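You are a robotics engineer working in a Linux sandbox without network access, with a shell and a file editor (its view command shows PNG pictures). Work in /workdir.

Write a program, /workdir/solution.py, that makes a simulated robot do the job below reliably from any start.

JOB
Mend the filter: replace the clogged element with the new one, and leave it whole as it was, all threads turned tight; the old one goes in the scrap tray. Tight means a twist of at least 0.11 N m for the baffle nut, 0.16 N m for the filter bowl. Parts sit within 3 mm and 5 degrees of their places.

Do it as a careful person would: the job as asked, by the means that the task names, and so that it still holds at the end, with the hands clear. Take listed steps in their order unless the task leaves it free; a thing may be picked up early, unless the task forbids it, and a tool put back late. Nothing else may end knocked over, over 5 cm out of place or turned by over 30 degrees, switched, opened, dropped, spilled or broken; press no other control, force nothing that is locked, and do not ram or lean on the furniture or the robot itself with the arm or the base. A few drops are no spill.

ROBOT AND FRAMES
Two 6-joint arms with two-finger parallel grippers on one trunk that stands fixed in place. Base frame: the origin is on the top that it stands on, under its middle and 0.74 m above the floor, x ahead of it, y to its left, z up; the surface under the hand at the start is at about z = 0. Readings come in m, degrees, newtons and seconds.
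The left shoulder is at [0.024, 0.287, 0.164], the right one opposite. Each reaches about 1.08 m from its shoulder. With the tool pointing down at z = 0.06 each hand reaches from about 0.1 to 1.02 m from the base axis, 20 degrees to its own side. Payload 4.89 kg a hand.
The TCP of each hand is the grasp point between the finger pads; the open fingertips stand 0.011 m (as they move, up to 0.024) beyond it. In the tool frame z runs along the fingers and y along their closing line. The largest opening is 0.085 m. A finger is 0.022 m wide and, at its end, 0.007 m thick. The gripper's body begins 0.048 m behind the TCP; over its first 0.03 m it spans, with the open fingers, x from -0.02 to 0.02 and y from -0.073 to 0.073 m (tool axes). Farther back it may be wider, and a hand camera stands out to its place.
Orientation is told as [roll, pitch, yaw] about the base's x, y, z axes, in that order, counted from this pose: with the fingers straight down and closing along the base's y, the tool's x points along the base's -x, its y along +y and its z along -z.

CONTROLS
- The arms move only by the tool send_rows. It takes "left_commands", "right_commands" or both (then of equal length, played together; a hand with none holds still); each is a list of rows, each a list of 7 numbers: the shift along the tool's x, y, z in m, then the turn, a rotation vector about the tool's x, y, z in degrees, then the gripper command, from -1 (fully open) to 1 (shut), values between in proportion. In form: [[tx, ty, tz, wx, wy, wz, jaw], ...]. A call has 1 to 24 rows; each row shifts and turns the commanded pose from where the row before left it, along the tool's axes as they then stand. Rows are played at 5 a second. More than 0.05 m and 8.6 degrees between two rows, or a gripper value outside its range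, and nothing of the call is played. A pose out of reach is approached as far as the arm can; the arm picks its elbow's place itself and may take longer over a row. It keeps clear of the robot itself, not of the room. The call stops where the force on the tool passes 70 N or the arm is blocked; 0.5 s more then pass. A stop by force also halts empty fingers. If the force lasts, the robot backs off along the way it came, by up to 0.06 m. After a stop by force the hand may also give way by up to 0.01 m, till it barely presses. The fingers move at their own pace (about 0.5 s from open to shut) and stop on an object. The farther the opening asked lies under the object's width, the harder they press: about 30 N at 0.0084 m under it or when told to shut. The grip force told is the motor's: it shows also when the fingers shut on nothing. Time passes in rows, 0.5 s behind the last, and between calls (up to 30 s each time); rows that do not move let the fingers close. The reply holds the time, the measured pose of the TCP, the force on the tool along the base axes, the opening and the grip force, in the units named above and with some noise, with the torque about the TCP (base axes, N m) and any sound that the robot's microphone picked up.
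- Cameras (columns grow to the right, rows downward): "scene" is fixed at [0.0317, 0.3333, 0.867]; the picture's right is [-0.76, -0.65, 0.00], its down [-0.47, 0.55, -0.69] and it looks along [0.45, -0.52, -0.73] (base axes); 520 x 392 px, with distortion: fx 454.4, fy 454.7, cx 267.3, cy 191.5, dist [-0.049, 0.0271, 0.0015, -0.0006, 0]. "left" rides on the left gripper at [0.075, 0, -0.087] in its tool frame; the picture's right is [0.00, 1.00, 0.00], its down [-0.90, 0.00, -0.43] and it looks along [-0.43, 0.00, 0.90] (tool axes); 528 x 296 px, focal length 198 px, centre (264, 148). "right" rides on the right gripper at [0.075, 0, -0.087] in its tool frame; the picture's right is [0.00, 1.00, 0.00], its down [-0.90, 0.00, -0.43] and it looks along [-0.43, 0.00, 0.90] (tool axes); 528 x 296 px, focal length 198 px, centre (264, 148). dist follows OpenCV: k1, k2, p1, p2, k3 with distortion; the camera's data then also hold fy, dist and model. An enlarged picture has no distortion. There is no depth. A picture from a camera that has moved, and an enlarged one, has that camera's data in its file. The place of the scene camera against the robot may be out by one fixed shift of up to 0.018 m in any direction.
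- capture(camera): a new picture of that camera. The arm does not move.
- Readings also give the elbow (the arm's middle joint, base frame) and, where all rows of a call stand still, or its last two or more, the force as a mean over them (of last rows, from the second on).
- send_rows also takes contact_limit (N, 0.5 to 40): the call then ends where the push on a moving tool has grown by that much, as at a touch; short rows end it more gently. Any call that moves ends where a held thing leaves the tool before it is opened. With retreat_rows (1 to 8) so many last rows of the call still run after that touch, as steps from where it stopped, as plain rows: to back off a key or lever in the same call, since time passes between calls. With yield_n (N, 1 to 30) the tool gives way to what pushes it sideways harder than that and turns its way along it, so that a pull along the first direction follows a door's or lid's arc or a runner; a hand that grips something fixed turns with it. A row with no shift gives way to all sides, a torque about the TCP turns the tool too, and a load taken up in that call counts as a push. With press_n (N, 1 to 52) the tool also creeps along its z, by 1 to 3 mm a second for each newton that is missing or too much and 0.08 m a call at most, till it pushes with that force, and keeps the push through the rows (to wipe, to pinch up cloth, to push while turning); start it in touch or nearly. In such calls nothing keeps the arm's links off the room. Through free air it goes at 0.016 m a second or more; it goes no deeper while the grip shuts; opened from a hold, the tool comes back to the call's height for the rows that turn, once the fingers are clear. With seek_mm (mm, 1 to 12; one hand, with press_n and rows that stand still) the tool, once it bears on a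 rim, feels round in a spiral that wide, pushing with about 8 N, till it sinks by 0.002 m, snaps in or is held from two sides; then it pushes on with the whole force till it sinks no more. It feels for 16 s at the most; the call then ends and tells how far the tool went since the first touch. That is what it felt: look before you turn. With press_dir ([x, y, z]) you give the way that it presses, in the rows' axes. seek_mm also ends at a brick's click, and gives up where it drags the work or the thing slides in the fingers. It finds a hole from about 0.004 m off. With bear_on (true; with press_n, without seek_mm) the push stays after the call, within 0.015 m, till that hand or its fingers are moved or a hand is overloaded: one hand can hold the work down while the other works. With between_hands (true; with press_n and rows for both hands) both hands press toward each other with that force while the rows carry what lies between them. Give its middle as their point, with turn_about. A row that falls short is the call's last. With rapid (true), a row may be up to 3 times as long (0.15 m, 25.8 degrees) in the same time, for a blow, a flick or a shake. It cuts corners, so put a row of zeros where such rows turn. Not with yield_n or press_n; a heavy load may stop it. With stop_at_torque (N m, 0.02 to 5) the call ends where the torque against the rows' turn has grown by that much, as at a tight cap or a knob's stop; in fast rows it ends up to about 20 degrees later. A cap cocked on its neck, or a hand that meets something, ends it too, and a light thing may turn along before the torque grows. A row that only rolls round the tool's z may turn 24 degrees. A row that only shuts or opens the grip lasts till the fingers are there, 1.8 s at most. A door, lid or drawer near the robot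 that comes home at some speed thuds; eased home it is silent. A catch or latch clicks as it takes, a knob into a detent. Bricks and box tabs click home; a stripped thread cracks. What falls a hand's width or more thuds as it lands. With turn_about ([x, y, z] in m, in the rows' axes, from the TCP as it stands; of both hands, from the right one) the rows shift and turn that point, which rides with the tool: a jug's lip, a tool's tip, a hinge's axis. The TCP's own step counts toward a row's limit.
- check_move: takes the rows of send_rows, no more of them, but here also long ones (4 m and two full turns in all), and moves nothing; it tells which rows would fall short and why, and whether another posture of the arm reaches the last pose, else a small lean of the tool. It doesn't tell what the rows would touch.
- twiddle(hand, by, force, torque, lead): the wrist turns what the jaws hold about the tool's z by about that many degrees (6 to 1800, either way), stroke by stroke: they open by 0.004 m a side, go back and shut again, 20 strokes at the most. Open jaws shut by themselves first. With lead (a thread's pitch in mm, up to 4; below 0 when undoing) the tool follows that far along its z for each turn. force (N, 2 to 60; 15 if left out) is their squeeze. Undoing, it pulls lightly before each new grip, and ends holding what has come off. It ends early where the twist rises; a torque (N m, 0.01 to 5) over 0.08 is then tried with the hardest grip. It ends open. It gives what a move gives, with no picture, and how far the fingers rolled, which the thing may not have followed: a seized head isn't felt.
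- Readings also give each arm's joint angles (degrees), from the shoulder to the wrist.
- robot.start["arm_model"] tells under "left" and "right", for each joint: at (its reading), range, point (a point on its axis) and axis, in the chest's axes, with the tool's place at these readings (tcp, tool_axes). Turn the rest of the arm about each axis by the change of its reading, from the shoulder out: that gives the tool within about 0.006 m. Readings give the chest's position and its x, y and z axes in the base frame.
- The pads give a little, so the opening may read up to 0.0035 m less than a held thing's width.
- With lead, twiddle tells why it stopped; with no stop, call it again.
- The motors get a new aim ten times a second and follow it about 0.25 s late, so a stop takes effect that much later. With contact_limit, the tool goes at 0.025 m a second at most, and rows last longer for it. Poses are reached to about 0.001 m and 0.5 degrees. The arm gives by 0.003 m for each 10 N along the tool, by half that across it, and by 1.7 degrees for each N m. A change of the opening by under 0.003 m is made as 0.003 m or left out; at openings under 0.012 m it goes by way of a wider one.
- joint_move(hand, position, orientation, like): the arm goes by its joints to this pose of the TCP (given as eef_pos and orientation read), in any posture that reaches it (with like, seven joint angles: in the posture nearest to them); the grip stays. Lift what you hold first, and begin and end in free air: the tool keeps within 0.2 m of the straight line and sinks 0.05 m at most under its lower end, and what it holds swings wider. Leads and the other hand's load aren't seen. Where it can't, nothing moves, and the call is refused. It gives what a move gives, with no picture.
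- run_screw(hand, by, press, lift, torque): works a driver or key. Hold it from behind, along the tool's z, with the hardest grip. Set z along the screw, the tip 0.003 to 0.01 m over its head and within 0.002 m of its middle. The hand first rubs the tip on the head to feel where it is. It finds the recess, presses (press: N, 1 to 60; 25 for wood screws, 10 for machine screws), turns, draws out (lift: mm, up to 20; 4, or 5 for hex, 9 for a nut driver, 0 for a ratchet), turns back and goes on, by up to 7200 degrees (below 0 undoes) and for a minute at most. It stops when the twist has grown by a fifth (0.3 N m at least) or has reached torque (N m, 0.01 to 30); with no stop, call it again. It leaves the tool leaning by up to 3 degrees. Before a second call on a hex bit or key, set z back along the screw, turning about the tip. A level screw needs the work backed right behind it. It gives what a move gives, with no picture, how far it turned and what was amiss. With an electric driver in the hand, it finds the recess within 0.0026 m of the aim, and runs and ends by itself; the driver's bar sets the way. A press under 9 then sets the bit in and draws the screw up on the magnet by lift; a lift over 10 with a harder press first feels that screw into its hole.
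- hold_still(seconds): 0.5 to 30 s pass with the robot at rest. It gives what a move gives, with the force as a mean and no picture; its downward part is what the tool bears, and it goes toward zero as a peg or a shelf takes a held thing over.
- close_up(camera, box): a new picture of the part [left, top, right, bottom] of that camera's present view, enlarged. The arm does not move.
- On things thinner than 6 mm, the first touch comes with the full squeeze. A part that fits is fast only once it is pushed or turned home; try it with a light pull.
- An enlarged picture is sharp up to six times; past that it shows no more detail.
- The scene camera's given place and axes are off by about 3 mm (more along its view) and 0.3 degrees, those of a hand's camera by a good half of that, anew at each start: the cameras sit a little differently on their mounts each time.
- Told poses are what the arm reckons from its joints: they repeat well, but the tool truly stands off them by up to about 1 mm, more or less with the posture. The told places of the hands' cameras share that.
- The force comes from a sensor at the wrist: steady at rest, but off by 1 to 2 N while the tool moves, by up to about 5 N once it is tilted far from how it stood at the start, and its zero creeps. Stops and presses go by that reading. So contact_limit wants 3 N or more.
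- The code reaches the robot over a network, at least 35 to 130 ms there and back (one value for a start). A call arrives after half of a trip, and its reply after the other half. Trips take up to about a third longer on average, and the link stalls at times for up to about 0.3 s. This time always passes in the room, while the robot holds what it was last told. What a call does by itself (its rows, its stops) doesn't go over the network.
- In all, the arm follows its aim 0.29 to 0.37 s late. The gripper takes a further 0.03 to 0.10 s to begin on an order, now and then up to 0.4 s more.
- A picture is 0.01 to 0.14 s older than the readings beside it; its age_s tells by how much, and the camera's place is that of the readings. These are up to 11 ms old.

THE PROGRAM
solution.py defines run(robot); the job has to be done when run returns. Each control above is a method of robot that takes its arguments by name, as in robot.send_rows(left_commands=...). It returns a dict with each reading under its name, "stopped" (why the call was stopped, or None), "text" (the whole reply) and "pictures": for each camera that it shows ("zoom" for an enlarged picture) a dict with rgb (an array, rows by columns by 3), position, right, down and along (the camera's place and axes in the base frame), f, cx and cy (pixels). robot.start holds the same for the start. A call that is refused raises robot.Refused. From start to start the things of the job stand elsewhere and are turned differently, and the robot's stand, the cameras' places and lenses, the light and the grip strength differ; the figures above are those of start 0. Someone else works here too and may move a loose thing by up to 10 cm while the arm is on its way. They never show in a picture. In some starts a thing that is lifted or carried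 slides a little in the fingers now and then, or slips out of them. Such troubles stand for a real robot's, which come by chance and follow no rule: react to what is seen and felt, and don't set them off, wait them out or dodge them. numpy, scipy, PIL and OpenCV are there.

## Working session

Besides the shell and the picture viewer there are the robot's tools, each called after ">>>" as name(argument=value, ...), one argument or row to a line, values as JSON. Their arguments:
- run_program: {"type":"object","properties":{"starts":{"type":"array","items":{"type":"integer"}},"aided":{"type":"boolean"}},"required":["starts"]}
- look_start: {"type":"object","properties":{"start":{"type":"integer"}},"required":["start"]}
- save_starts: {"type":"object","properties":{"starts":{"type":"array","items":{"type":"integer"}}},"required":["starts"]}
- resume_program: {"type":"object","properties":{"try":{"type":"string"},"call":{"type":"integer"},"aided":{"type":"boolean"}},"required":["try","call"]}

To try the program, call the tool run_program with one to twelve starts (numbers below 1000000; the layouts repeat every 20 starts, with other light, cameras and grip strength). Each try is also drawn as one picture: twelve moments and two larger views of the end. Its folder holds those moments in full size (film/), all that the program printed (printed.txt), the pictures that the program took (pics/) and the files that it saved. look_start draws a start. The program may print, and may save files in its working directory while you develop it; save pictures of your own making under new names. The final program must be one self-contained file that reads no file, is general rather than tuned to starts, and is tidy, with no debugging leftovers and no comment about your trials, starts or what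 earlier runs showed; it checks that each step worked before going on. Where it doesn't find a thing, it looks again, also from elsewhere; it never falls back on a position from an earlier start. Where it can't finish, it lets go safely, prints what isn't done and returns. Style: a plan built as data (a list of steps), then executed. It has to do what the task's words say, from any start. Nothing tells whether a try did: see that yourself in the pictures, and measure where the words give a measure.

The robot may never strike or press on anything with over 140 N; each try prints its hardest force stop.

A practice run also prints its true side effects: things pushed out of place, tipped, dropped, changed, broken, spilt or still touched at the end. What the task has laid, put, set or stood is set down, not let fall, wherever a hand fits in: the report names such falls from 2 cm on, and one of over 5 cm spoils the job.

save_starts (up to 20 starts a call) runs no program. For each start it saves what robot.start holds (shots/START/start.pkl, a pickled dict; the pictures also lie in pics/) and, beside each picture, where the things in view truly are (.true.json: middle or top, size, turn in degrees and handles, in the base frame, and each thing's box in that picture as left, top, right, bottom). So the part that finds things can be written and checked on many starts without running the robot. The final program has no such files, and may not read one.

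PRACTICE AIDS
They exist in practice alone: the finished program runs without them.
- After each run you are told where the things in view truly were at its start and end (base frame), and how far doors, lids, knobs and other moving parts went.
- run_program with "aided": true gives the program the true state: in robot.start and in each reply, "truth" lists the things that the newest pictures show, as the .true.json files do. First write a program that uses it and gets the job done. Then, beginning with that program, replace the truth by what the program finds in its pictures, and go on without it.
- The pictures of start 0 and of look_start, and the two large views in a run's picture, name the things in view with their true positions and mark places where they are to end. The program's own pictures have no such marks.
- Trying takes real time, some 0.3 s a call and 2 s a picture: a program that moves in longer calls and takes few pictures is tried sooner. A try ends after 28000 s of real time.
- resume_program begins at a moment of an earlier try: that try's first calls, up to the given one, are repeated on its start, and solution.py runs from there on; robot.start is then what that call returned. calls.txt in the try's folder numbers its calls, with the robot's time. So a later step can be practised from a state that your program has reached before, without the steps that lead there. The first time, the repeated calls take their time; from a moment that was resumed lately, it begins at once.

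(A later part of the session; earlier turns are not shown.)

```bash
cd /workdir/dev; cat p_view.py p_table.py
```

```text
# ---------------------------------------------------------------- pictures

def sample(image, pixels):
    """Values of an image at (column, row) places of any array shape."""
    flat = pixels.reshape(-1, 2).astype(np.float32)
    padded = np.pad(flat, ((0, 1000 - len(flat) % 1000), (0, 0))).reshape(-1, 1000, 2) - 0.5
    values = cv2.remap(image, padded, None, cv2.INTER_LINEAR, borderMode=cv2.BORDER_REPLICATE)
    return values.reshape(-1, *image.shape[2:])[:len(flat)].reshape(pixels.shape[:-1] + image.shape[2:])


def contrast(change):
    """Size of a relative change of red, green and blue, with hue counting double."""
    red, green, blue = np.moveaxis(change, -1, 0)
    return np.sqrt(green ** 2 + 4 * (red - green) ** 2 + 4 * (blue - green) ** 2)


def fingertip(opening):
    """How far the fingers reach beyond the TCP."""
    return 0.024 - 0.013 * (opening / WIDEST) ** 3


class Camera:
    """Where the hand camera sits in the tool frame, and the hue that the bare table has in it."""

    def __init__(self, place, axes):
        self.told_place, self.told_axes = place, axes
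        self.table_hue = None
        self.correct(np.zeros(6))

    def correct(self, error):
        self.error = error.copy()
        self.place = self.told_place + self.told_axes @ error[:3]
        self.axes = self.told_axes @ turned(error[3:])


class View:
    """A picture of the hand camera, with the pose of the hand that took it."""

    def __init__(self, picture, camera, pose, opening):
        self.camera, self.tcp, self.tool, self.opening = camera, pose[:3], axes_of(pose), opening
        self.focal, self.centre = picture["f"], np.array([picture["cx"], picture["cy"]], float)
        self.rgb = cv2.GaussianBlur(np.asarray(picture["rgb"], np.float32), (0, 0), 0.7)
        self.size = np.array(self.rgb.shape[1::-1])
        red, green, blue = np.moveaxis(np.log(cv2.GaussianBlur(self.rgb, (0, 0), 0.7) + 8), 2, 0)
        self.tones = np.dstack([red - green, blue - green, green])

    @property
    def eye(self):
        return self.tcp + self.tool @ self.camera.place

    @property
    def axes(self):
        return self.tool @ self.camera.axes

    def project(self, points):
        local = (points - self.eye) @ self.axes
        return self.centre + self.focal * local[..., :2] / np.maximum(local[..., 2:], 1e-3)

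    def within(self, pixels):
        return ((pixels > 3) & (pixels < self.size - 3)).all(axis=-1)

    def shows(self, points, behind_too=False):
        """Which points are in the picture and not covered by the hand (or backed by it)."""
        clear = self.within(self.project(points))
        eye, ray = self.camera.place, (points - self.eye) @ self.tool
        for x in (0.012, 0.0, -0.012):
            share = (x - eye[0]) / np.minimum(ray[..., 0], -1e-6)
            beside = np.abs(eye[1] + share * ray[..., 1]) - self.opening / 2
            z = eye[2] + share * ray[..., 2]
            tip = fingertip(self.opening) + 0.002 - 0.8 * np.maximum(beside - 0.012, 0)
            clear &= ~(((share < 1) | behind_too) & ((z < -0.04) | ((beside > -0.0005) & (z < tip))))
        return clear

    def mask(self, colour):
        """1 where the picture has this colour, taken against the bare table."""
        hue = self.tones[..., :2] - self.camera.table_hue
        table = np.linalg.norm(hue, axis=2) < 0.05
        light = self.tones[..., 2] - np.median(self.tones[..., 2][table] if table.sum() > 500 else self.tones[..., 2])
        low, high = np.array(colour).T
        tones = np.dstack([hue, light])
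        glare = (self.rgb.max(axis=2) > 245) & (high[2] > 0.8)
        return (((tones > low) & (tones < high)).all(axis=2) | glare).astype(np.float32)

    def edges_across(self, points, normals, offsets):
        """Strength of the edge at these offsets (m) along the normals."""
        depth = (points - self.eye) @ self.axes[:, 2:]
        flat = (normals @ self.axes)[:, :2]
        length = np.linalg.norm(flat, axis=1, keepdims=True)
        way = (flat / length)[:, None]
        pixels = self.project(points)[:, None] + way * (self.focal / depth / length * offsets)[..., None]
        along = way[..., ::-1] * [1, -1]
        ahead, behind = (sample(self.rgb, pixels + side * way + along) + sample(self.rgb, pixels + side * way - along)
                         for side in (1, -1))
        return contrast((ahead - behind) / (ahead.mean(axis=1, keepdims=True) + 30))

    def edge_points(self, part, middle, axis):
        points, normals = part.shape.outline(middle, axis, self.eye)
        keep = self.shows(points, behind_too=part.dark)
        return points[keep], normals[keep]


def fit(part, middle, axis, views, loose, reach=0.002, camera=None):
    """Pull a part's outline onto the edges in the views. `loose` tells how far the pose may be out
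    (x, y, z in m, two tilts in radians); a camera, if given, has its place on the hand corrected too.
    Gives the middle, the axis, and the share of the outline that lies on an edge."""
    spread = np.array([*loose, *([0.002] * 3 + [0.003] * 3 if camera else [])]) + 1e-9
    moved = np.concatenate([np.zeros(5), camera.error if camera else []])
    for window in reach * np.array([1, 1, 0.7, 0.5, 0.35, 0.25, 0, 0]):
        rows, gaps, weights = [], [], []
        for view in views:
            points, normals = view.edge_points(part, middle, axis)
            if len(points) < 20:
                continue
            width = max(window, 0.0005, 1.5 * np.linalg.norm(middle - view.eye) / view.focal)
            offsets = np.linspace(-1.5 * width, 1.5 * width, 31)
            strength = view.edges_across(points, normals, offsets)
            before, peak, after = strength[:, :-2], strength[:, 1:-1], strength[:, 2:]
            merit = np.sqrt(peak) * np.exp(-0.5 * (offsets[1:-1] / width) ** 2) * ((peak >= before) & (peak > after))
            best = (np.arange(len(points)), merit.argmax(axis=1))
            nudge = (after - before)[best] / np.maximum((4 * peak - 2 * before - 2 * after)[best], 1e-6)
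            gap = offsets[1:-1][best[1]] + nudge.clip(-0.5, 0.5) * (offsets[1] - offsets[0])
            clarity = (merit[best] > 0) * np.clip(peak[best] / 0.08 - 0.5, 0, 1)
            columns = [normals, np.cross(points - middle, normals) @ frame_about(axis)[:, :2]]
            if camera:
                columns += [-normals @ view.axes, -np.cross(points - view.eye, normals) @ view.axes]
            rows.append(np.hstack(columns) * spread / 0.001)
            gaps.append(gap / 0.001)
            weights.append(clarity / (1 + (gap / (0.6 * width)) ** 2) ** 2)
        if not rows:
            return middle, axis, 0.0
        rows, gaps, weights = np.vstack(rows), np.concatenate(gaps), np.concatenate(weights)
        step = spread * np.linalg.solve((rows.T * weights) @ rows + np.eye(len(spread)),
                                        (rows.T * weights) @ gaps - moved / spread)
        moved += step
        middle, axis = middle + step[:3], turned(frame_about(axis)[:, :2] @ step[3:5]) @ axis
        if camera:
            camera.correct(moved[5:])
    return middle, axis, weights.mean()


def match(part, views, poses, shifts, loose, tries=1, grain=0.002):
    """Try the poses (middle, axis) at all shifts, and fit the likeliest few.
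    Gives the best middle and axis, and how well its edges and colour agree with the views (0 to 1)."""
    slopes, masks = [], []
    for view in views:
        blur = max(grain / 2 * view.focal / np.linalg.norm(poses[0][0] - view.eye), 0.7)
        tones = cv2.GaussianBlur(np.log(view.rgb + 15), (0, 0), blur)
        slopes.append([3 * blur * np.gradient(tones, axis=k) for k in (1, 0)])
        masks.append(cv2.GaussianBlur(view.mask(part.colour), (0, 0), blur))

    def colour_agrees(middle, axis, shifts):
        points = part.shape.surface(middle, axis)[::11]
        hits = np.hstack([sample(mask, view.project(points[view.shows(points)] + shifts[:, None]))
                          for view, mask in zip(views, masks)])
        return np.minimum(1.0, 0.1 + 3 * hits.sum(axis=1) / max(hits.shape[1], 1))

    ranking = []
    for middle, axis in poses:
        edges = []
        for view, (by_column, by_row) in zip(views, slopes):
            points, normals = (values[::2] for values in view.edge_points(part, middle, axis))
            if len(points) >= 10:
                way, pixels = unit((normals @ view.axes)[:, :2]), view.project(points + shifts[:, None])
                slope = sample(by_column, pixels) * way[:, :1] + sample(by_row, pixels) * way[:, 1:]
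                edges.append(np.tanh(contrast(slope) / 0.25))
        if edges:
            scores = np.hstack(edges).mean(axis=1) * colour_agrees(middle, axis, shifts)
            ranking.append((scores.max(), middle + shifts[scores.argmax()], axis))
    results = [(*poses[0], 0.0)]
    for _, middle, axis in sorted(ranking, key=lambda entry: -entry[0])[:tries]:
        middle, axis, support = fit(part, middle, axis, views, loose, grain)
        if support > 0:
            results.append((middle, axis, support * colour_agrees(middle, axis, np.zeros((1, 3)))[0]))
    return max(results, key=lambda result: result[2])


def window_heading(views, middle):
    """Heading of the windows of the upright guard, which repeat every 60 degrees."""
    total = 0
    for view in views:
        x, y, _ = view.eye - middle
        headings = np.degrees(np.arctan2(y, x)) + np.arange(-29.5, 30)
        wall = raised(middle, 0.008) + [GUARD.radius * direction(90, heading) for heading in headings]
        total += (1 - sample(view.mask(BLUE), view.project(wall))) @ np.exp(6j * np.radians(headings))
    return np.degrees(np.angle(total)) / 6


# ---------------------------------------------------------------- the table

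class Table:
    """The table top as cells, each with the most that can stand on it by what has been seen past it."""

    CELL = 0.005
    CORNER = np.array([0.0, -0.6])
    UNSEEN = 0.28

    def __init__(self):
        self.cells = grid(np.arange(125), np.arange(241), [0]).reshape(125, 241, 3) * self.CELL
        self.cells[..., :2] += self.CORNER
        self.heights = np.full(self.cells.shape[:2], self.UNSEEN)

    def index(self, points):
        steps = np.round((points[..., :2] - self.CORNER) / self.CELL).astype(int)
        return tuple(np.moveaxis(steps.clip(0, np.array(self.heights.shape) - 1), -1, 0))

    def learn(self, view):
        bare, red = (cv2.erode(view.mask(colour), np.ones((3, 3), np.uint8)) for colour in (BARE, RED))
        for z in np.arange(0, self.UNSEEN, 0.01):
            unknown = self.heights > z
            pixels = view.project(self.cells[unknown] + z * UP)
            free = view.within(pixels) & (sample(bare if z < TRAY_RIM else bare + red, pixels) > 0.9)
            self.heights[unknown] = np.where(free, z, self.heights[unknown])

    def clear(self, points):
        """Take a thing off the map that is known by its own shape."""
        covered = np.zeros_like(self.heights)
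        covered[self.index(points)] = 1
        self.heights[self.grown(covered, 0.01) > 0] = 0

    def share(self, views, colour, z):
        """For each cell, the share of the views that show this colour at height z."""
        points = self.cells + z * UP
        seen = [view.shows(points) for view in views]
        hits = [sample(view.mask(colour), view.project(points)) * shown for view, shown in zip(views, seen)]
        return sum(hits) / np.maximum(sum(seen), min(len(views), 2))

    def around(self, values, inner, outer):
        """For each cell, the mean of the values in a ring about it."""
        ticks = np.arange(-20, 21) * self.CELL
        distance = np.hypot(ticks[:, None], ticks)
        ring = (distance >= inner) & (distance <= outer)
        return cv2.filter2D(values.astype(np.float32), -1, ring / ring.sum())

    def likely_places(self, part, views, levels):
        """(promise, middle) of the blobs of the part's colour and size, the likeliest first.
        Those count most that have bare table about them, and that stand where nothing stood before."""
        radius, reach = part.shape.radius, np.hypot(part.shape.radius, part.shape.height / 2)
        shares = [self.share(views, part.colour, z) for z in levels]
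        blobs = [self.around(share ** 2 * (self.grown(self.heights, 0.01) < 0.2), 0, radius + 0.002) for share in shares]
        best = ndimage.gaussian_filter(np.max(blobs, axis=0), 1)
        peaks = (best == ndimage.maximum_filter(best, 2 * int(radius / self.CELL) + 1)) & (best > 0.05)
        places = self.cells[peaks] + np.array(levels)[np.argmax(blobs, axis=0)[peaks], None] * UP
        alone = 1 - self.around(shares[0], reach + 0.003, reach + 0.015)
        bare = self.around(self.share(views, BARE, 0.0) + self.share(views, RED, TRAY_FLOOR), reach + 0.005, reach + 0.025)
        new = self.around(self.heights < levels[0], 0, radius)
        promise = best * alone ** 2 * (0.2 + bare) * (0.5 + new)
        return sorted(zip(promise[peaks], places), key=lambda entry: -entry[0])

    def find_tray(self, views):
        """The corners of the tray's rim, or None."""
        red = ndimage.binary_fill_holes(self.share(views, RED, TRAY_RIM - 0.004) > 0.55)
        labels, count = ndimage.label(red)
        for label in 1 + np.argsort(-ndimage.sum(red, labels, range(1, count + 1))):
            box = cv2.minAreaRect(self.cells[labels == label][:, :2].astype(np.float32))
            if 0.08 < min(box[1]) < 0.12 and 0.11 < max(box[1]) < 0.15:
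                return cv2.boxPoints(box)
        return None


    def grown(self, heights, margin):
        size = 2 * round(margin / self.CELL) + 1
        return cv2.dilate(heights, cv2.getStructuringElement(cv2.MORPH_ELLIPSE, (size, size)))

    def crowding(self, heights, points):
        """For each row of points, how many lie in or close to something that stands on the table."""
        total = 0
        for margin, weight in ((0.0, 1.0), (0.005, 0.5), (0.015, 0.1), (0.03, 0.02)):
            under = self.grown(heights, margin)[self.index(points)]
            total += weight * (under > 0) * np.clip((under - points[..., 2]) / 0.008 + 0.5, 0, 1)
        return total.sum(axis=-1)

    def room(self, taken):
        """For each cell, the distance to the nearest of the taken ones."""
        return ndimage.distance_transform_edt(~taken) * self.CELL
```

```bash
cd /workdir/dev; cat p_hand.py; sed -n 1,270p p_job.py
```

```text
# ---------------------------------------------------------------- the hand

PAD = 0.013     # how far the middle of the closed pads lies beyond the TCP


def hand_points(opening):
    """Points on the outside of the fingers, the gripper's body, the wrist and the camera, in the tool frame."""
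    half, tip = opening / 2, fingertip(opening)
    slices = [(0.011, [half, half + 0.007], tip), (0.011, [half + 0.01], tip - 0.02),
              (0.011, [half + 0.02], -0.025), (0.02, [0.02, half + 0.03], -0.048)]
    points = [grid([-x, 0, x], [*ys, *-np.array(ys)], [z]) for x, ys, z in slices]
    angles = np.linspace(0, 2 * np.pi, 16, endpoint=False)
    points += [np.stack([r * np.cos(angles), r * np.sin(angles), z + 0 * angles], axis=1)
               for r, z in ((0.045, -0.08), (0.06, -0.14), (0.08, -0.2))]
    return np.vstack([*points, grid([0.06, 0.088], [-0.022, 0, 0.022], [-0.07])])


class Hand:
    """One arm. `aim` is the pose that it was last told to take, `pose` the one that it reports."""

    def __init__(self, robot, side):
        self.robot, self.side, self.jaw, self.sounds = robot, side, -1.0, ""
        self.read(robot.start)
        self.aim = self.pose
        picture, tool = robot.start["pictures"][side], axes_of(self.pose)
        self.lens = np.array([picture["f"], picture["cx"], picture["cy"]], float)
        self.frame = np.array(np.shape(picture["rgb"])[1::-1])
        axes = np.array([picture[name] for name in ("right", "down", "along")]).T
        self.camera = Camera((picture["position"] - self.pose[:3]) @ tool, tool.T @ axes)

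    def read(self, reply):
        position, angles, joints, self.opening, self.squeeze = (
            reply[f"{self.side}_{name}"]
            for name in ("eef_pos", "orientation", "joint angles", "opening", "grasp_force"))
        self.pose = np.array([*position, *angles], float)
        wound = (joints[0] - joints[6]) * (1 if self.side == "right" else -1)
        self.pose[5] += 360 * round((wound - self.pose[5]) / 360)
        self.sounds += str(reply.get("heard", ""))
        return reply

    @property
    def holding(self):
        return self.jaw == 1 and self.opening > 0.018 and self.squeeze > 5

    def rows(self, poses, step, turn):
        way = spaced([self.aim, *poses], step, turn)
        axes = axes_of(way)
        return [[*map(float, [*(b - a)[:3] @ before, *Rotation.from_matrix(before.T @ after).as_rotvec(degrees=True)]),
                 self.jaw] for a, b, before, after in zip(way, way[1:], axes, axes[1:])]

    def send(self, rows, **options):
        return self.read(self.robot.send_rows(**{f"{self.side}_commands": rows}, **options))

    def stay(self, rows=1, **options):
        return self.send([[0.0] * 6 + [self.jaw]] * rows, **options)

    def can_reach(self, poses):
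        rows = self.rows(poses, 0.2, 45)
        return not rows or "every row is in reach" in self.robot.check_move(**{f"{self.side}_commands": rows})["text"]

    def move(self, *poses, step=0.04, **options):
        """Go through the poses. Tells whether the hand got to the last."""
        rows = self.rows(poses, step, 8)
        for first in range(0, len(rows), 24):
            reply = self.send(rows[first:first + 24], **options)
            if reply["stopped"] or "out of reach" in reply["text"]:
                self.aim = self.pose
                return False
        self.aim = poses[-1]
        return True

    def feel(self, z, force):
        """Go slowly up or down to a height. Tells whether something was in the way."""
        return not self.move(at_height(self.aim, z), step=0.003, contact_limit=force)

    def centre(self, pose):
        """Go to a pose, and work off what is left over sideways. A jog up or down frees the joints."""
        self.move(np.array([*self.aim[:2], *pose[2:]]) if apart(pose, self.pose) < 0.002 else pose)
        for jog in (0.001, -0.001, 0.001, -0.001):
            if apart(pose, self.pose) > 0.0004:
                self.move(self.aim + [*(pose - self.pose)[:2].clip(-0.002, 0.002), jog, 0, 0, 0])

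    def open_to(self, width):
        self.jaw = max(1 - 2 * float(width) / WIDEST, -1.0)
        self.stay()

    def shut(self):
        self.jaw = 1.0
        self.stay()

    def twiddle(self, by, **options):
        """Gives how far the fingers rolled, and why they stopped, if they did."""
        reply = self.read(self.robot.twiddle(hand=self.side, by=float(by), **options))
        self.aim = self.pose
        self.jaw = 1.0 if self.squeeze > 5 else max(1 - 2 * self.opening / WIDEST, -1.0)
        return abs(reply.get("fingers rolled", 0)), reply["stopped"] or ""

    def look(self, point=None, radius=0.0):
        """A view of everything, or an enlarged one of what lies within the radius of a point."""
        self.read(self.robot.hold_still(seconds=0.5))
        box = np.array([0, 0, *self.frame])
        if point is not None:
            local = ((point - self.pose[:3]) @ axes_of(self.pose) - self.camera.place) @ self.camera.axes
            scale = self.lens[0] / max(local[2], 0.01)
            half = self.frame / 2 * np.clip(2 * scale * radius / self.frame[1], 1 / 6, 1)
            middle = np.clip(self.lens[1:] + scale * local[:2], half, self.frame - half)
            box = np.round([*middle - half, *middle + half])
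        picture = self.robot.close_up(camera=self.side, box=[int(edge) for edge in box])["pictures"]["zoom"]
        return View(picture, self.camera, self.pose, self.opening)


# ---------------------------------------------------------------- the work

LOOKOUTS = [pose_of(position, yaw) for *position, yaw in (
    (0.40, -0.15, 0.38, 0), (0.33, -0.10, 0.30, 0), (0.21, -0.10, 0.30, 0), (0.24, -0.08, 0.30, 90),
    (0.22, 0.08, 0.30, 0), (0.24, 0.08, 0.30, -90), (0.33, 0.08, 0.30, 0))]
IDLE = pose_of((0.45, 0.47, 0.42))
SHOULDERS = ((0.06, 0.39), (0.06, -0.42))
SURE = 0.4          # agreement with the pictures from which a part counts as seen
CERTAIN = 0.5       # and from which there is no need to look further
MOST_LEAN = 45


class Job:
    def __init__(self, robot):
        self.hand, self.idle_hand = Hand(robot, "right"), Hand(robot, "left")
        self.table, self.parts = Table(), make_parts()
        self.filter = Part("filter", FILTER, BLUE, HEAD_TOP)
        self.tray, self.windows = None, 0.0
        self.held, self.load = None, None       # the part in the hand; its middle and axis in the tool frame

    # ---- what is known

    def located(self, part):
        return part.middle is not None and self.tray is not None

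    def on_stud(self, part):
        return part.middle is not None and part.upright and apart(part.middle, self.filter.middle) < 0.003

    def in_place(self, part):
        return self.on_stud(part) and abs(part.bottom - part.seat) < 0.002

    def fitted(self, part):
        return self.in_place(part) and part.tight

    def inside_tray(self, points):
        """How far points lie inside the tray's rim."""
        middle, sides = self.tray.mean(axis=0), np.diff(self.tray[:3], axis=0)
        return np.min(np.linalg.norm(sides, axis=1) / 2 - np.abs((points[..., :2] - middle) @ unit(sides).T), axis=-1)

    def scrapped(self, part):
        return part.middle is not None and self.inside_tray(part.middle) > 0.015 and part.bottom < 0.01

    def set_aside(self, part):
        return (part.middle is not None and part.upright and part.bottom < 0.003
                and apart(part.middle, self.filter.middle) > 0.09 and self.inside_tray(part.middle) < 0)

    def obstacles(self, but=None):
        """The height of what stands on each cell of the table, but for one part."""
        heights, cells = self.table.heights.copy(), self.table.cells
        if self.tray is not None:
            heights[self.inside_tray(cells) > -0.003] = TRAY_RIM
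            heights[self.inside_tray(cells) > 0.01] = TRAY_FLOOR
        if self.filter.middle is not None:
            off = apart(cells, self.filter.middle)
            heights = np.where(off < HEAD_REACH, np.minimum(heights, HEAD_TOP), heights)
            heights[off < 0.008] = STUD_TOP
        for part in self.parts.values():
            if part is not but and part.middle is not None:
                points = part.shape.surface(part.middle, part.axis)
                np.maximum.at(heights, self.table.index(points), points[:, 2])
        return heights

    # ---- getting about

    def outside(self, opening):
        """Points on the hand and on what it holds, in the tool frame."""
        load = [self.held.shape.surface(*self.load)[::11]] if self.held else []
        return np.vstack([hand_points(opening), *load])

    def ways_to(self, goal):
        """Ways up, across and down, with the turn before or after the crossing; the less crowded first.
        A load is kept as low as what is under it allows."""
        start, heights, outside, ways = self.hand.aim, self.obstacles(self.held), self.outside(self.hand.opening), []
        for corner in (np.array([*start[:3], *goal[3:]]), np.array([*goal[:3], *start[3:]])):
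            level = spaced([at_height(pose, 0.0) for pose in (start, corner, goal)], 0.01, 10)
            points = placed(outside, level).reshape(-1, 3)
            under = np.minimum(self.table.grown(heights, 0.015)[self.table.index(points)], 0.14)
            z = max(np.max(under - points[:, 2]) + 0.018, 0.0 if self.held else 0.2)
            way = [at_height(pose, max(pose[2], z)) for pose in (start, corner, goal)]
            ways.append((self.table.crowding(heights, placed(outside, spaced(way, 0.01, 10))).sum(), [*way, goal]))
        return [way for _, way in sorted(ways, key=lambda entry: entry[0])]

    def travel(self, goal, beyond=()):
        """Go to a pose if it, and the poses beyond it, can be reached. Tells whether they can."""
        way = next((way for way in self.ways_to(goal) if self.hand.can_reach([*way, *beyond])), None)
        for pose, step in zip(way or [], (0.012, 0.025, 0.025, 0.02)):
            arrived = self.hand.move(pose, step=step if self.held else 0.04)
            self.check_hold()
            if not arrived:
                raise Astray
        return way is not None

    def approach(self, options, part, gap):
        """Of the (cost, pose) options, take the cheapest and least crowded one in reach, and stop over it."""
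        costs, poses = map(np.array, zip(*options))
        costs += self.table.crowding(self.obstacles(part), placed(self.outside(part.opening), poses))
        for pose in poses[np.argsort(costs)[:80]]:
            if self.travel(raised(pose, gap(pose)), [pose]):
                return pose
        raise Trouble(f"the hand can't get there with the {part.name}")

    # ---- finding things

    def look_from(self, poses, point=None, radius=0.0):
        return [self.hand.look(point, radius) for pose in poses if self.travel(pose)]

    def survey(self, turn=0):
        """Look the table over, and note what is bare and where the tray is."""
        views = self.look_from([pose + [0, 0, 0, 0, 0, turn] for pose in LOOKOUTS])
        if not views:
            raise Trouble("the table can't be looked over")
        if self.hand.camera.table_hue is None:
            points = grid(np.arange(0.12, 0.35, 0.005), span(0.25, 0.005), [0.0])
            tones = [sample(view.tones, view.project(points[view.shows(points)])) for view in views]
            self.hand.camera.table_hue = np.median(np.vstack(tones), axis=0)[:2]
        for view in views:
            self.table.learn(view)
        tray = self.table.find_tray(views)
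        self.tray = self.tray if tray is None else tray
        return views

    def find_filter(self, views):
        """Find the filter's axis. Views from all round it also show how the camera sits on the hand."""
        level, loose = HEAD_TOP + FILTER.height / 2, [0.003, 0.003, 0, 0, 0]
        shifts = grid(span(0.03, 0.003), span(0.03, 0.003), [0])
        found = [match(self.filter, views, [(at_height(place, level), UP)], shifts, loose)
                 for _, place in self.table.likely_places(self.parts["guard"], views, [0.065])[:4]]
        middle, _, agreement = max(found, key=lambda result: result[2], default=(None, None, 0))
        if agreement < 0.25:
            return
        views = []
        for yaw in (0, 90, 180, -90):
            if self.hand.move(pose_of(at_height(middle, self.hand.aim[2]), self.hand.aim[5]),
                              pose_of(at_height(middle, 0.16), self.hand.aim[5]), pose_of(at_height(middle, 0.16), yaw)):
                views.append(self.hand.look(raised(middle, -0.01), 0.058))
        for reach in (0.006, 0.002):
            middle, _, agreement = fit(self.filter, middle, UP, views, loose, reach, self.hand.camera)
        if agreement > 0.55 and len(views) > 2:
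            self.filter.middle = middle
            for part in self.parts.values():
                if part.name != "new element":
                    part.settle(at_height(middle, part.seat + part.shape.height / 2), UP)
            self.windows = window_heading(views, self.parts["guard"].middle)
        else:
            self.hand.camera.correct(np.zeros(6))

    def on_axis(self, part, views):
        """The best match of the part standing on the filter's axis; the guard is matched with the bowl in it."""
        shown = self.filter if part.snaps else part
        seated = at_height(self.filter.middle, part.seat + shown.shape.height / 2)
        middle, axis, agreement = match(shown, views, [(seated, UP)], grid([0], [0], np.arange(0, 0.06, 0.001)),
                                        [0.0005, 0.0005, 0.002, 0, 0])
        return raised(middle, (part.shape.height - shown.shape.height) / 2), axis, agreement

    def at_rest(self, part, views, place):
        """The best match of the part standing or lying near a place."""
        shifts = grid(span(0.024, 0.003), span(0.024, 0.003), [0, 0.005])
        results = [self.on_axis(part, views)] if apart(place, self.filter.middle) < 0.04 else []
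        for tilt in part.rests:
            lying = tilt % 180 > 0
            headings = range(0, 180 if part.reversible else 360, 15) if lying else [0]
            axes = [direction(tilt, heading) for heading in headings]
            poses = [(at_height(place, part.shape.depth_below(axis)), axis) for axis in axes]
            results.append(match(part, views, poses, shifts, [0.003, 0.003, 0.002, 0.03 * lying, 0.15 * lying], 2, 0.003))
        return max(results, key=lambda result: result[2])

    def anyhow(self, part, views, place):
        """The best match of the part near a place at any height and tilt, as when it leans on something."""
        axes = [direction(tilt, heading) for tilt in range(0, 91 if part.reversible else 181, 15)
                for heading in np.linspace(0, 360, int(1 + 20 * np.sin(np.radians(tilt))), endpoint=False)]
        shifts = grid(span(0.016, 0.004), span(0.016, 0.004), span(0.02, 0.005))
        return match(part, views, [(place, axis) for axis in axes], shifts, [0.004] * 3 + [0.15] * 2, 6, 0.004)

    def inspect(self, part, place):
        """The best match of the part near a place, seen enlarged from three sides."""
        stands = np.clip(place[:2] + [[0, -0.13], [-0.07, 0], [0, 0.13]], [0.21, -0.2], [0.35, 0.16])
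        views = self.look_from([pose_of((*stand, 0.3)) for stand in stands], place, 0.04 + part.shape.height / 2)
        best = self.at_rest(part, views, place)
        if best[2] < CERTAIN:
            free = self.anyhow(part, views, place)
            best = free if free[2] > best[2] + 0.08 else best
        return best

    def suspects(self, part, views):
        """The few places at which the views seem to show the part, the likeliest first."""
        places = self.table.likely_places(part, views, [0.9 * part.shape.radius, 0.7 * part.shape.height])[:6]
        scores = [(promise * self.at_rest(part, views, place)[2] ** 3, place) for promise, place in places]
        scores.append((max(0.25 * self.on_axis(part, views)[2] ** 3, 0.01), self.filter.middle))
        return [place for _, place in sorted(scores, key=lambda entry: -entry[0])[:3]]

    def search(self, part, views):
        """Inspect the places where the views seem to show the part."""
        best = (None, UP, SURE)
        for place in self.suspects(part, views):
            if best[2] < CERTAIN:
                best = max(best, self.inspect(part, place), key=lambda result: result[2])
        part.settle(*best[:2])
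        if part.middle is not None and part.bottom < 0.01:
            self.table.clear(part.shape.surface(part.middle, part.axis))

    def find(self, part):
        part.middle = None
        self.hand.open_to(part.opening)
        for turn in (0, 45, -45, 0):
            self.search(part, self.survey(turn))
            if part.middle is not None:
                return
        raise Trouble(f"the {part.name} is nowhere to be seen")

    def confirm(self, part):
        """Check from close by that the part is still there, and correct its place."""
        view = self.hand.look(part.middle, 0.015 + np.hypot(part.shape.radius, part.shape.height / 2))
        if self.on_stud(part):
            middle, axis, agreement = self.on_axis(part, [view])
        else:
            middle, axis, agreement = match(
                part, [view], [(part.middle, part.axis)], grid(span(0.008, 0.002), span(0.008, 0.002), [0]),
                [0.003, 0.003, 0, 0, 0.1 * (45 < tilt_of(part.axis) < 135)])
        if agreement < SURE - 0.05:
            raise Astray
        part.settle(middle, axis)

    # ---- taking a part

    def check_hold(self):
        if self.held and not self.hand.holding:
            self.held = None
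            raise Astray

    def carried(self, pose):
        """The middle and the axis of the held part with the hand in this pose."""
        return placed(self.load[0][None], pose)[0], axes_of(pose) @ self.load[1]

    def measure_load(self):
        """See how the part lies between the pads. Tells whether that could be made out."""
        part, tool = self.held, axes_of(self.hand.pose)
        view = self.hand.look(self.carried(self.hand.pose)[0], 0.012 + max(part.shape.radius, part.shape.height / 2))
        self.check_hold()
        middle, axis = self.carried(self.hand.pose)
        best = match(part, [view], [(middle, axis)], grid(span(0.003, 0.001), span(0.002, 0.001), [0]) @ tool.T,
                     [0.002, 0.002, 0.0003, 0.002, 0.002])
        if best[2] < 0.6:
            poses = [(middle, turned(tool[:, 1] * np.radians(angle)) @ axis) for angle in span(24, 3)]
            shifts = grid(span(0.008, 0.001), [0], np.arange(-0.006, 0.021, 0.002)) @ tool.T
            slid = match(part, [view], poses, shifts, [0.002] * 3 + [0.05] * 2, 3)
            best = slid if slid[2] > best[2] + 0.15 else best
        if best[2] > SURE:
            self.load = ((best[0] - self.hand.pose[:3]) @ tool, best[1] @ tool)
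        return best[2] > SURE

    def held_square(self):
        """Whether the part sits along the fingers and in the middle of the pads."""
        part, seen = self.held, self.measure_load()
        middle, axis = self.load
        return (seen and abs(middle[0]) < (0.0013 if part.pitch else 0.0025) and axis[2] < 0
                and abs(middle[2] - (PAD + part.hold - part.shape.height / 2)) < 0.004
                and abs(axis[0]) * part.shape.height < 0.003)

    def grips(self, part):
        """(cost, pose) of the ways to take the part across its axis; those along the axis are the cheapest."""
        tilt, heading = tilt_of(part.axis), np.degrees(np.arctan2(part.axis[1], part.axis[0]))
        yaws = span(180, 15) if part.upright or tilt > 170 else heading + span(180, 180)
        leans = [*span(MOST_LEAN, 15), *([tilt, -tilt] if 0 < tilt < MOST_LEAN else [])]
        pad = part.middle + part.axis * (part.hold - part.shape.height / 2) * (tilt < MOST_LEAN)
        for yaw, lean in [(0, 0)] if self.on_stud(part) else [(yaw, lean) for yaw in yaws for lean in leans]:
            fingers = axes_of(pose_of(pad, yaw, lean))[:, 2]
            lowest = part.bottom + 0.0045 + 0.011 * (abs(fingers[2]) + np.hypot(fingers[0], fingers[1]))
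            along = abs(fingers @ part.axis) if part.reversible else -fingers @ part.axis
```

```bash
cd /workdir/dev; sed -n 270,540p p_job.py; cat trace.py nodrop.py tr.sh an.sh ed.py
```

```text
            along = abs(fingers @ part.axis) if part.reversible else -fingers @ part.axis
            yield (0.15 * np.degrees(np.arccos(min(along, 1))) + 0.002 * abs(yaw),
                   pose_of(at_height(pad, max(pad[2], lowest)) - PAD * fingers, yaw, lean))

    def over(self, part, pose):
        """How far over a pose the open fingers are clear of the part."""
        return part.top + 0.02 - placed(hand_points(part.opening), pose)[:, 2].min()

    def pick_up(self, part):
        if self.held:
            return
        self.hand.open_to(part.opening)
        pose = self.approach(self.grips(part), part, lambda grip: self.over(part, grip))
        for looks in range(5):
            before = part.middle
            if not self.in_place(part):
                self.confirm(part)
            pose[:2] += (part.middle - before)[:2]
            self.hand.centre(raised(pose, self.over(part, pose)))
            if looks and apart(part.middle, before) < 0.001:
                break
        else:
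            raise Astray
        if self.hand.feel(pose[2], 6):
            raise Astray
        self.hand.centre(pose)
        self.hand.shut()
        self.held, part.tight, tool = part, False, axes_of(self.hand.pose)
        self.load = ((part.middle - self.hand.pose[:3]) @ tool * [1, 0, 1], part.axis @ tool)
        self.check_hold()
        if part.pitch and self.on_stud(part):
            self.unscrew(part)
        elif self.hand.feel(pose[2] + 0.015, 35 if part.snaps else 15):
            self.check_hold()
            self.draw_back(part)
            raise Astray
        part.middle = None

    def unscrew(self, part):
        """Turn the held part off its thread, until it follows a light pull."""
        to_go = 360 * part.turns + 45
        for _ in range(8):
            start = pose_of(at_height(self.filter.middle, self.hand.pose[2]), self.hand.pose[5])
            if not self.hand.feel(start[2] + 0.006, 8):
                return self.check_hold()
            self.check_hold()
            self.hand.move(start, step=0.003)
            rolled, _ = self.hand.twiddle(-np.clip(to_go, 240, 1800), force=30, lead=-1000 * part.pitch)
            to_go -= rolled
            if not self.hand.holding:
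                self.hand.centre(pose_of(at_height(self.filter.middle, self.hand.pose[2]), self.hand.pose[5]))
                self.hand.shut()
        raise Trouble(f"the {part.name} doesn't come off")

    # ---- putting a part down

    def draw_back(self, part):
        """Open the hand and draw it up off the part."""
        self.held = None
        self.hand.open_to(part.opening)
        self.hand.move(raised(self.hand.aim, max(self.over(part, self.hand.aim), 0.02)), step=0.015)

    def set_downs(self, spots, floor):
        """(cost, pose) of the ways to put the held part on the (cost, spot) options, as upright as the hand can."""
        middle, axis = self.load
        axis = -axis if self.held.reversible and axis[2] > 0 else axis
        askew = np.degrees(np.arctan2(axis[0], -axis[2]))
        rest = next(rest for rest in self.held.rests + (180,) if abs(askew) - rest < MOST_LEAN + 25)
        lean = np.clip(askew - np.sign(askew) * rest, -MOST_LEAN, MOST_LEAN) * (abs(askew) > 5)
        for yaw in span(180, 30):
            pose = pose_of((0, 0, 0), yaw, lean)
            lowest = placed(self.outside(self.hand.opening), pose)[:, 2].min()
            for cost, spot in spots:
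                yield (cost + 0.002 * abs(abs(yaw) - 90 * (rest > 0)),
                       pose_of(at_height(spot - self.carried(pose)[0], floor - lowest), yaw, lean))

    def lower(self, pose):
        """Lower the held part till it bears, and leave it there. Tells whether it came down where it should."""
        part, clear = self.held, self.hand.aim
        touched = self.hand.feel(pose[2] - 0.012, 4)
        self.check_hold()
        if not touched or self.hand.pose[2] > pose[2] + 0.018:
            self.hand.move(clear, step=0.012)
            self.check_hold()
            return False
        middle, axis = self.carried(self.hand.pose)
        if tilt_of(axis) < 30 or part.reversible and tilt_of(axis) > 150:
            floor = TRAY_FLOOR * (self.inside_tray(middle) > 0)
            middle, axis = at_height(middle, floor + part.shape.height / 2), UP
        part.settle(middle, axis)
        self.draw_back(part)
        self.confirm(part)
        return True

    def free_spots(self):
        """(cost, spot) of the roomiest places in easy reach, near the filter but away from tall things."""
        heights, cells = self.obstacles(self.held), self.table.cells
        room, off = self.table.room(heights > 0), apart(cells, self.filter.middle)
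        cost = (60 * np.maximum(self.held.shape.radius + 0.042 - room, 0) + 15 * np.maximum(0.15 - self.table.room(heights > 0.2), 0) + 3 * off
                + 30 * np.maximum(0.35 - np.minimum(*(apart(cells, shoulder) for shoulder in SHOULDERS)), 0))
        cost[(room < self.held.shape.radius + 0.01) | (off < 0.11) | (np.abs(cells[..., 1]) > 0.28)] = np.inf
        spots = []
        while len(spots) < 6 and np.isfinite(cost.min()):
            spots.append((cost.min(), cells[np.unravel_index(cost.argmin(), cost.shape)]))
            cost[apart(cells, spots[-1][1]) < 0.04] = np.inf
        if not spots:
            raise Trouble(f"there is no room for the {self.held.name}")
        return spots

    def park(self):
        """Stand the held part on a free spot of the table."""
        self.measure_load()
        pose = self.approach(self.set_downs(self.free_spots(), 0.0), self.held, lambda _: 0.03)
        if not self.lower(pose):
            self.table.heights[apart(self.table.cells, pose) < 0.02] = TRAY_RIM

    def slide_on(self, part):
        """Lower the held part over the stud till it bears. Tells whether it got as far as it should."""
        above = self.hand.aim
        bears = part.seat + part.pitch * part.turns + self.load[0][2] + part.shape.height / 2
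        for depth in (0.008, -0.006):
            self.hand.centre(at_height(above, self.hand.aim[2]))
            touched = self.hand.feel(bears + depth, 4)
            if touched and self.hand.holding and self.hand.pose[2] > bears + 0.004 and not part.pitch:
                self.hand.stay(4, press_n=5, seek_mm=2)
                self.hand.aim = self.hand.pose
                touched = self.hand.feel(bears + depth, 4)
            self.check_hold()
            if touched:
                break
        if touched and abs(self.hand.pose[2] - bears) < 0.004 and (not part.pitch or self.held_square()):
            return True
        self.hand.move(above, step=0.006)
        self.check_hold()
        return False

    def tighten(self, part):
        """Turn the part down its thread. Tells whether the twist was reached, and not before the thread's end."""
        turned_by, full = 0, 360 * part.turns
        for _ in range(8):
            rolled, stop = self.hand.twiddle(np.clip(full + 540 - turned_by, 90, 1800), force=15,
                                             lead=1000 * part.pitch, torque=part.torque)
            turned_by += rolled
            if "torque asked for" in stop or turned_by > full + 500:
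                break
        return "torque asked for" in stop and turned_by > full - 240

    def snap_home(self, part):
        """Push the guard's rim down with a fingertip on each side of the bowl, and listen for the snap."""
        width = 2 * BOWL.radius + 0.002
        rim = pose_of(at_height(self.filter.middle, part.top + fingertip(width)), self.hand.aim[5])
        self.hand.open_to(width)
        self.hand.centre(raised(rim, 0.015))
        self.hand.move(raised(rim, -0.008), step=0.002, contact_limit=25)
        self.hand.move(raised(rim, 0.001), step=0.005)
        self.draw_back(part)
        part.tight = self.hand.sounds.rfind("snap") > self.hand.sounds.rfind("pop")

    def yaw_as_it_was(self, part):
        """The yaw of the hand at which the held part looks as it did at the start."""
        if not part.snaps:
            return 0.0
        middle, _ = self.carried(self.hand.pose)
        heading = window_heading([self.hand.look(middle, 0.04)], middle)
        return (self.hand.pose[5] + self.windows - heading + 30) % 60 - 30

    # ---- the steps

    def look_round(self, part):
        self.idle_hand.move(at_height(self.idle_hand.aim, IDLE[2]), IDLE)
        for turn in (0, 45, -45):
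            views = self.survey(turn)
            if self.filter.middle is None:
                self.find_filter(views)
            if self.filter.middle is not None and self.tray is not None:
                return self.search(part, views)
        raise Trouble("the filter or the scrap tray is nowhere to be seen")

    def take_off(self, part):
        self.pick_up(part)
        self.park()

    def scrap(self, part):
        self.pick_up(part)
        self.measure_load()
        if abs(self.load[1][0]) > 0.4:
            return self.park()
        middle = at_height(self.tray.mean(axis=0), 0.0)
        spots = [(20 * apart(spot, middle), spot) for spot in middle + grid(span(0.03, 0.015), span(0.03, 0.015), [0])
                 if self.inside_tray(spot) > 0.03]
        pose = self.approach(self.set_downs(spots, TRAY_FLOOR), part, lambda _: 0.045)
        view = self.hand.look()
        floor = at_height(pose, TRAY_FLOOR)[:3] + [0.028 * direction(90, heading) for heading in range(0, 360, 10)]
        red = sample(view.mask(RED), view.project(floor[view.shows(floor, behind_too=True)]))
        if red.sum() < 0.6 * len(red) or not self.lower(pose):
            self.park()
            self.survey()

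    def put_on(self, part):
        self.pick_up(part)
        if not self.held_square():
            return self.park()
        stack = self.obstacles(part)[apart(self.table.cells, self.filter.middle) < 0.02].max()
        yaw = self.yaw_as_it_was(part)
        offset = self.carried(pose_of((0, 0, 0), yaw))[0]
        above = at_height(self.filter.middle - offset * (not part.pitch), stack + 0.018 + part.shape.height / 2 - offset[2])
        if not self.travel(pose_of(above, yaw)):
            raise Trouble("the filter is out of reach")
        if not (self.held_square() and self.slide_on(part)):
            return self.park()
        part.tight = self.tighten(part) if part.pitch else True
        part.settle(at_height(self.filter.middle, part.seat + part.shape.height / 2), UP)
        self.draw_back(part)
        if part.snaps:
            self.snap_home(part)
        self.confirm(part)

    def carry_out(self, action, goal, part):
        """Work at a step until its goal holds, finding the part anew whenever it has gone astray."""
        for _ in range(12):
            try:
                if part.middle is None and not self.held and self.filter.middle is not None:
                    self.find(part)
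                if not self.held and goal(self, part):
                    return
                action(self, part)
            except Astray:
                part.middle = None
        raise Trouble(f"it keeps going wrong with the {part.name}")

    def clear_away(self):
        """Put down whatever is still held, and raise the hand."""
        try:
            if self.held:
                self.park()
        except (Trouble, Astray, self.hand.robot.Refused):
            pass
        if self.hand.holding:
            self.hand.feel(0.0, 4)
        self.hand.open_to(min(self.hand.opening + 0.02, WIDEST))
        self.hand.move(at_height(self.hand.aim, max(self.hand.aim[2], 0.3)))


PLAN = [
    ("find the filter, the scrap tray and the new element", Job.look_round, Job.located, "new element"),
    ("lift the guard off", Job.take_off, Job.set_aside, "guard"),
    ("unscrew the bowl", Job.take_off, Job.set_aside, "bowl"),
    ("unscrew the baffle nut", Job.take_off, Job.set_aside, "nut"),
    ("put the clogged element in the scrap tray", Job.scrap, Job.scrapped, "old element"),
    ("fit the new element", Job.put_on, Job.fitted, "new element"),
    ("screw the baffle nut on tight", Job.put_on, Job.fitted, "nut"),
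    ("screw the bowl on tight", Job.put_on, Job.fitted, "bowl"),
    ("put the guard back", Job.put_on, Job.fitted, "guard"),
]


def run(robot):
    job, steps = Job(robot), list(PLAN)
    try:
        while steps:
            _, action, goal, name = steps[0]
            job.carry_out(action, goal, job.parts[name])
            steps.pop(0)
        print("The filter is mended.")
    except (Trouble, robot.Refused) as reason:
        print(f"Stopped: {reason}. Not done: {'; '.join(step[0] for step in steps)}.")
    finally:
        job.clear_away()


# ======== practice wrapper
import pickle as _pk, sys as _sys, builtins as _b, traceback as _tb, time as _time
np.set_printoptions(legacy="1.25", suppress=True, linewidth=200, precision=4)
_f=open('trace.txt','w'); _log=[]; _known={}; _S=dict(t=0,depth=0,job=None)
_NM={'bowl':'filter bowl','nut':'baffle nut','new element':'new element','old element':'clogged element','guard':'bowl guard','filter':'filter bowl'}
def _p(*a): _b.print(f"{_S['t']:6.1f} "+' '*_S['depth'],*a,file=_f,flush=True)
class _Robot:
    def __init__(s,r): s.r=r; s.start=r.start; s.Refused=r.Refused; s.rng=np.random.default_rng(int(abs(r.start['right_eef_pos'][0]*1e4+r.start['pictures']['right']['rgb'].sum()))+SEED); s.plan=_drops(s.rng); s.n={}; _p('DROPS',s.plan)
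    def __getattr__(s,n):
        def call(**k):
            job=_S['job']
            if n=='send_rows' and job and job.held and 'right_commands' in k and job.hand.holding and 'press_n' not in k:
                rows=k['right_commands']; key=(job.held.name,_S['step'])
                if key in s.plan and job.held.middle is None:
                    for i,row in enumerate(rows):
                        s.plan[key]-=np.linalg.norm(row[:3])
                        if s.plan[key]<0:
                            del s.plan[key]
                            r=s.r.send_rows(right_commands=rows[:i]+[rows[i][:6]+[float(1-2*(job.hand.opening+0.012)/0.085)],[0,0,0,0,0,0,float(1-2*(job.hand.opening+0.012)/0.085)],[0,0,0,0,0,0,float(1-2*(job.hand.opening+0.012)/0.085)],[0,0,0,0,0,0,1],[0,0,0,0,0,0,1]])
                            # a force-free resync of the commanded pose is not needed: the error is under a millimetre
                            r['stopped']='INJECTED: the held thing left the tool'; _p('INJECT',key,r['right_eef_pos'],r['right_opening']); return r
            r=getattr(s.r,n)(**k)
            _S['t']=r.get('t',_S['t'])
            for t in r.get('truth',[]):
                if 'centre' in t: _known[t['name']]=dict(t,at=_S['t'])
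            _S['truth']=r.get('truth',[])
            if n=='close_up': _S['pic']=r['pictures']['zoom']
            if n=='twiddle': _p('twiddle',k['by'],r.get('fingers rolled'),r['stopped'],r['right_eef_pos'],r['right_orientation'],r['right_opening'])
            elif r.get('stopped') or 'out of reach' in r.get('text','') and n!='check_move': _p('STOP',n,(r['stopped'] or 'short')[:90],r['right_eef_pos'],r['right_force'])
            if 'press_n' in k: _p('PRESS',[l for l in r['text'].split('\n') if not l.startswith(('left_','chest','right_elbow','right_joint'))])
            if n=='check_move' and 'every row' not in r['text']: _S['nr']=_S.get('nr',0)+1; _S['nr']%10==1 and _p('noreach#',_S['nr'],r['text'][:150].replace('\n',' '))
            for l in r.get('text','').split('\n'):
                if 'sound' in l or 'heard' in l: _p('SOUND',l)
            return r
        return call
def _fmt(x):
    if isinstance(x,Part): return x.name
    if isinstance(x,np.ndarray): return str(x.round(4)) if x.size<=6 else f'<{x.shape}>'
    if isinstance(x,(float,np.floating)): return f'{x:.3f}'
    if isinstance(x,tuple): return '('+' '.join(map(_fmt,x))+')'
    if isinstance(x,(list,)) : return f'<{len(x)}>'
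    if callable(x) or hasattr(x,'__next__'): return getattr(x,'__name__','')
    return str(x)
def _err(name,m,a):
    t=_known.get(_NM[name])
    if t is None or m is None: return ''
    return f"err {((m-t['centre'])*1000).round(1)} tilt {tilt_of(a):.0f}/{t['tilt']}"+(' (old)' if t['at']<_S['t']-3 else '')
def _wrap(name,enter):
    fn=getattr(Job,name)
    def w(self,*a,**k):
        _S['job']=self
        if name=='carry_out': _S['step']=a[0].__name__
        if enter: _p(name,*map(_fmt,a)); _S['depth']+=1
        try: r=fn(self,*a,**k)
        except Exception as e:
            _p(name,'RAISES',type(e).__name__,e); raise
        finally: _S['depth']-=enter
        x=''
        if name in('confirm','search'): x=f'{_fmt(a[0].middle)} '+_err(a[0].name,a[0].middle,a[0].axis)+f" q {_S.get('q',0):.2f}"
        if name in('inspect','anyhow'): x=_err(a[0].name,r[0],r[1])
        if name=='measure_load': x=f'{(self.load[0]*1000).round(1)} {self.load[1].round(2)} '+_err(self.held.name,*self.carried(self.hand.pose))+f" q {_S.get('q',0):.2f}"
        if name=='find_filter': x=f'{self.filter.middle} '+_err('filter',self.filter.middle,UP)+f' cam {(self.hand.camera.error*1000).round(1)} windows {self.windows:.1f}'
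        if name=='survey': x=f'tray {None if self.tray is None else self.tray.mean(0)} {_known.get("scrap tray",{}).get("centre")}'
        if name=='snap_home': x=f'tight {a[0].tight}'
        if r is not None or x: _p(name,'->',_fmt(r) if r is not None else '',x)
        return r
    w.__name__=name; setattr(Job,name,w)
for _n in 'carry_out find search pick_up park unscrew slide_on'.split(): _wrap(_n,1)
for _n in 'survey find_filter inspect anyhow confirm measure_load held_square approach lower tighten snap_home yaw_as_it_was'.split(): _wrap(_n,0)
_match=match
def match(*a,**k):
    r=_match(*a,**k); _S['q']=r[2]; return r
_look=Hand.look
def _look2(self,*a,**k):
    v=_look(self,*a,**k); fr=_sys._getframe(1); names=[]
    while fr and len(names)<6: names.append(fr.f_code.co_name); fr=fr.f_back
    tag=next((n for n in names if n in('survey','inspect','confirm','measure_load','find_filter','scrap')),'?'); job=_S['job']
    _log.append(dict(tag=tag,t=_S['t'],zoom=_S['pic'],p=self.pose[:3],a=self.pose[3:],opening=self.opening,truth=_S['truth'],args=a,step=_S['step'],cam=(self.camera.place,self.camera.axes,self.camera.table_hue),load=job.load,held=job.held and job.held.name,parts={n:(p.middle,p.axis) for n,p in job.parts.items()},F=job.filter.middle))
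    return v
Hand.look=_look2
_run=run
def run(robot):
    t0=_time.process_time()
    try: _run(_Robot(robot))
    except Exception: _p(_tb.format_exc()); raise
    finally:
        _p('END cpu',round(_time.process_time()-t0),'pics',len(_log)); _pk.dump(_log,open('log.pkl','wb'))
        _S['job'] and _pk.dump(dict(h=_S['job'].table.heights,tray=_S['job'].tray),open('table.pkl','wb'))
SEED=0
def _drops(rng): return {}
#!/bin/bash
# tr.sh run from to
f=$(ls -d /workdir/runs/$1)/trace.txt
awk -v a=${2:-0} -v b=${3:-99999} '$1+0>=a && $1+0<=b' $f | grep -v "survey ->\|the force on the tool changed\|held_square -> True\|lower -> True" | sed 's/  */ /g; s/\[ /[/g; s/ \]/]/g' | cut -c1-${W:-150}
#!/bin/bash
# anomalies of a batch
for d in /workdir/runs/$1; do echo "== $(basename $d) $(tail -1 $d/trace.txt | cut -c1-40) $(tail -1 $d/printed.txt | cut -c1-90)"; ./tr.sh $(basename $d) | grep -i "RAISES\|SOUND\|STOP\|False\|noreach\|PRESS\|INJECT\|search ->\|Traceback" | grep -v "heard: pop\|heard: snap\|pick_up RAISES\|park RAISES" | sed 's/stopped in row.*hand)://; s/the commanded pose.*now the//' | awk 'NR>1' | head -${2:-10} | cut -c1-${W:-125}; done
def sub(f,a,b,n=1):
    s=open(f).read(); assert s.count(a)>=1,(f,a); open(f,'w').write(s.replace(a,b,n))
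def between(f,a,b,new):
    s=open(f).read(); i=s.index(a); k=s.index(b,i+len(a)); open(f,'w').write(s[:i]+new+s[k:])
J='p_job.py'
```

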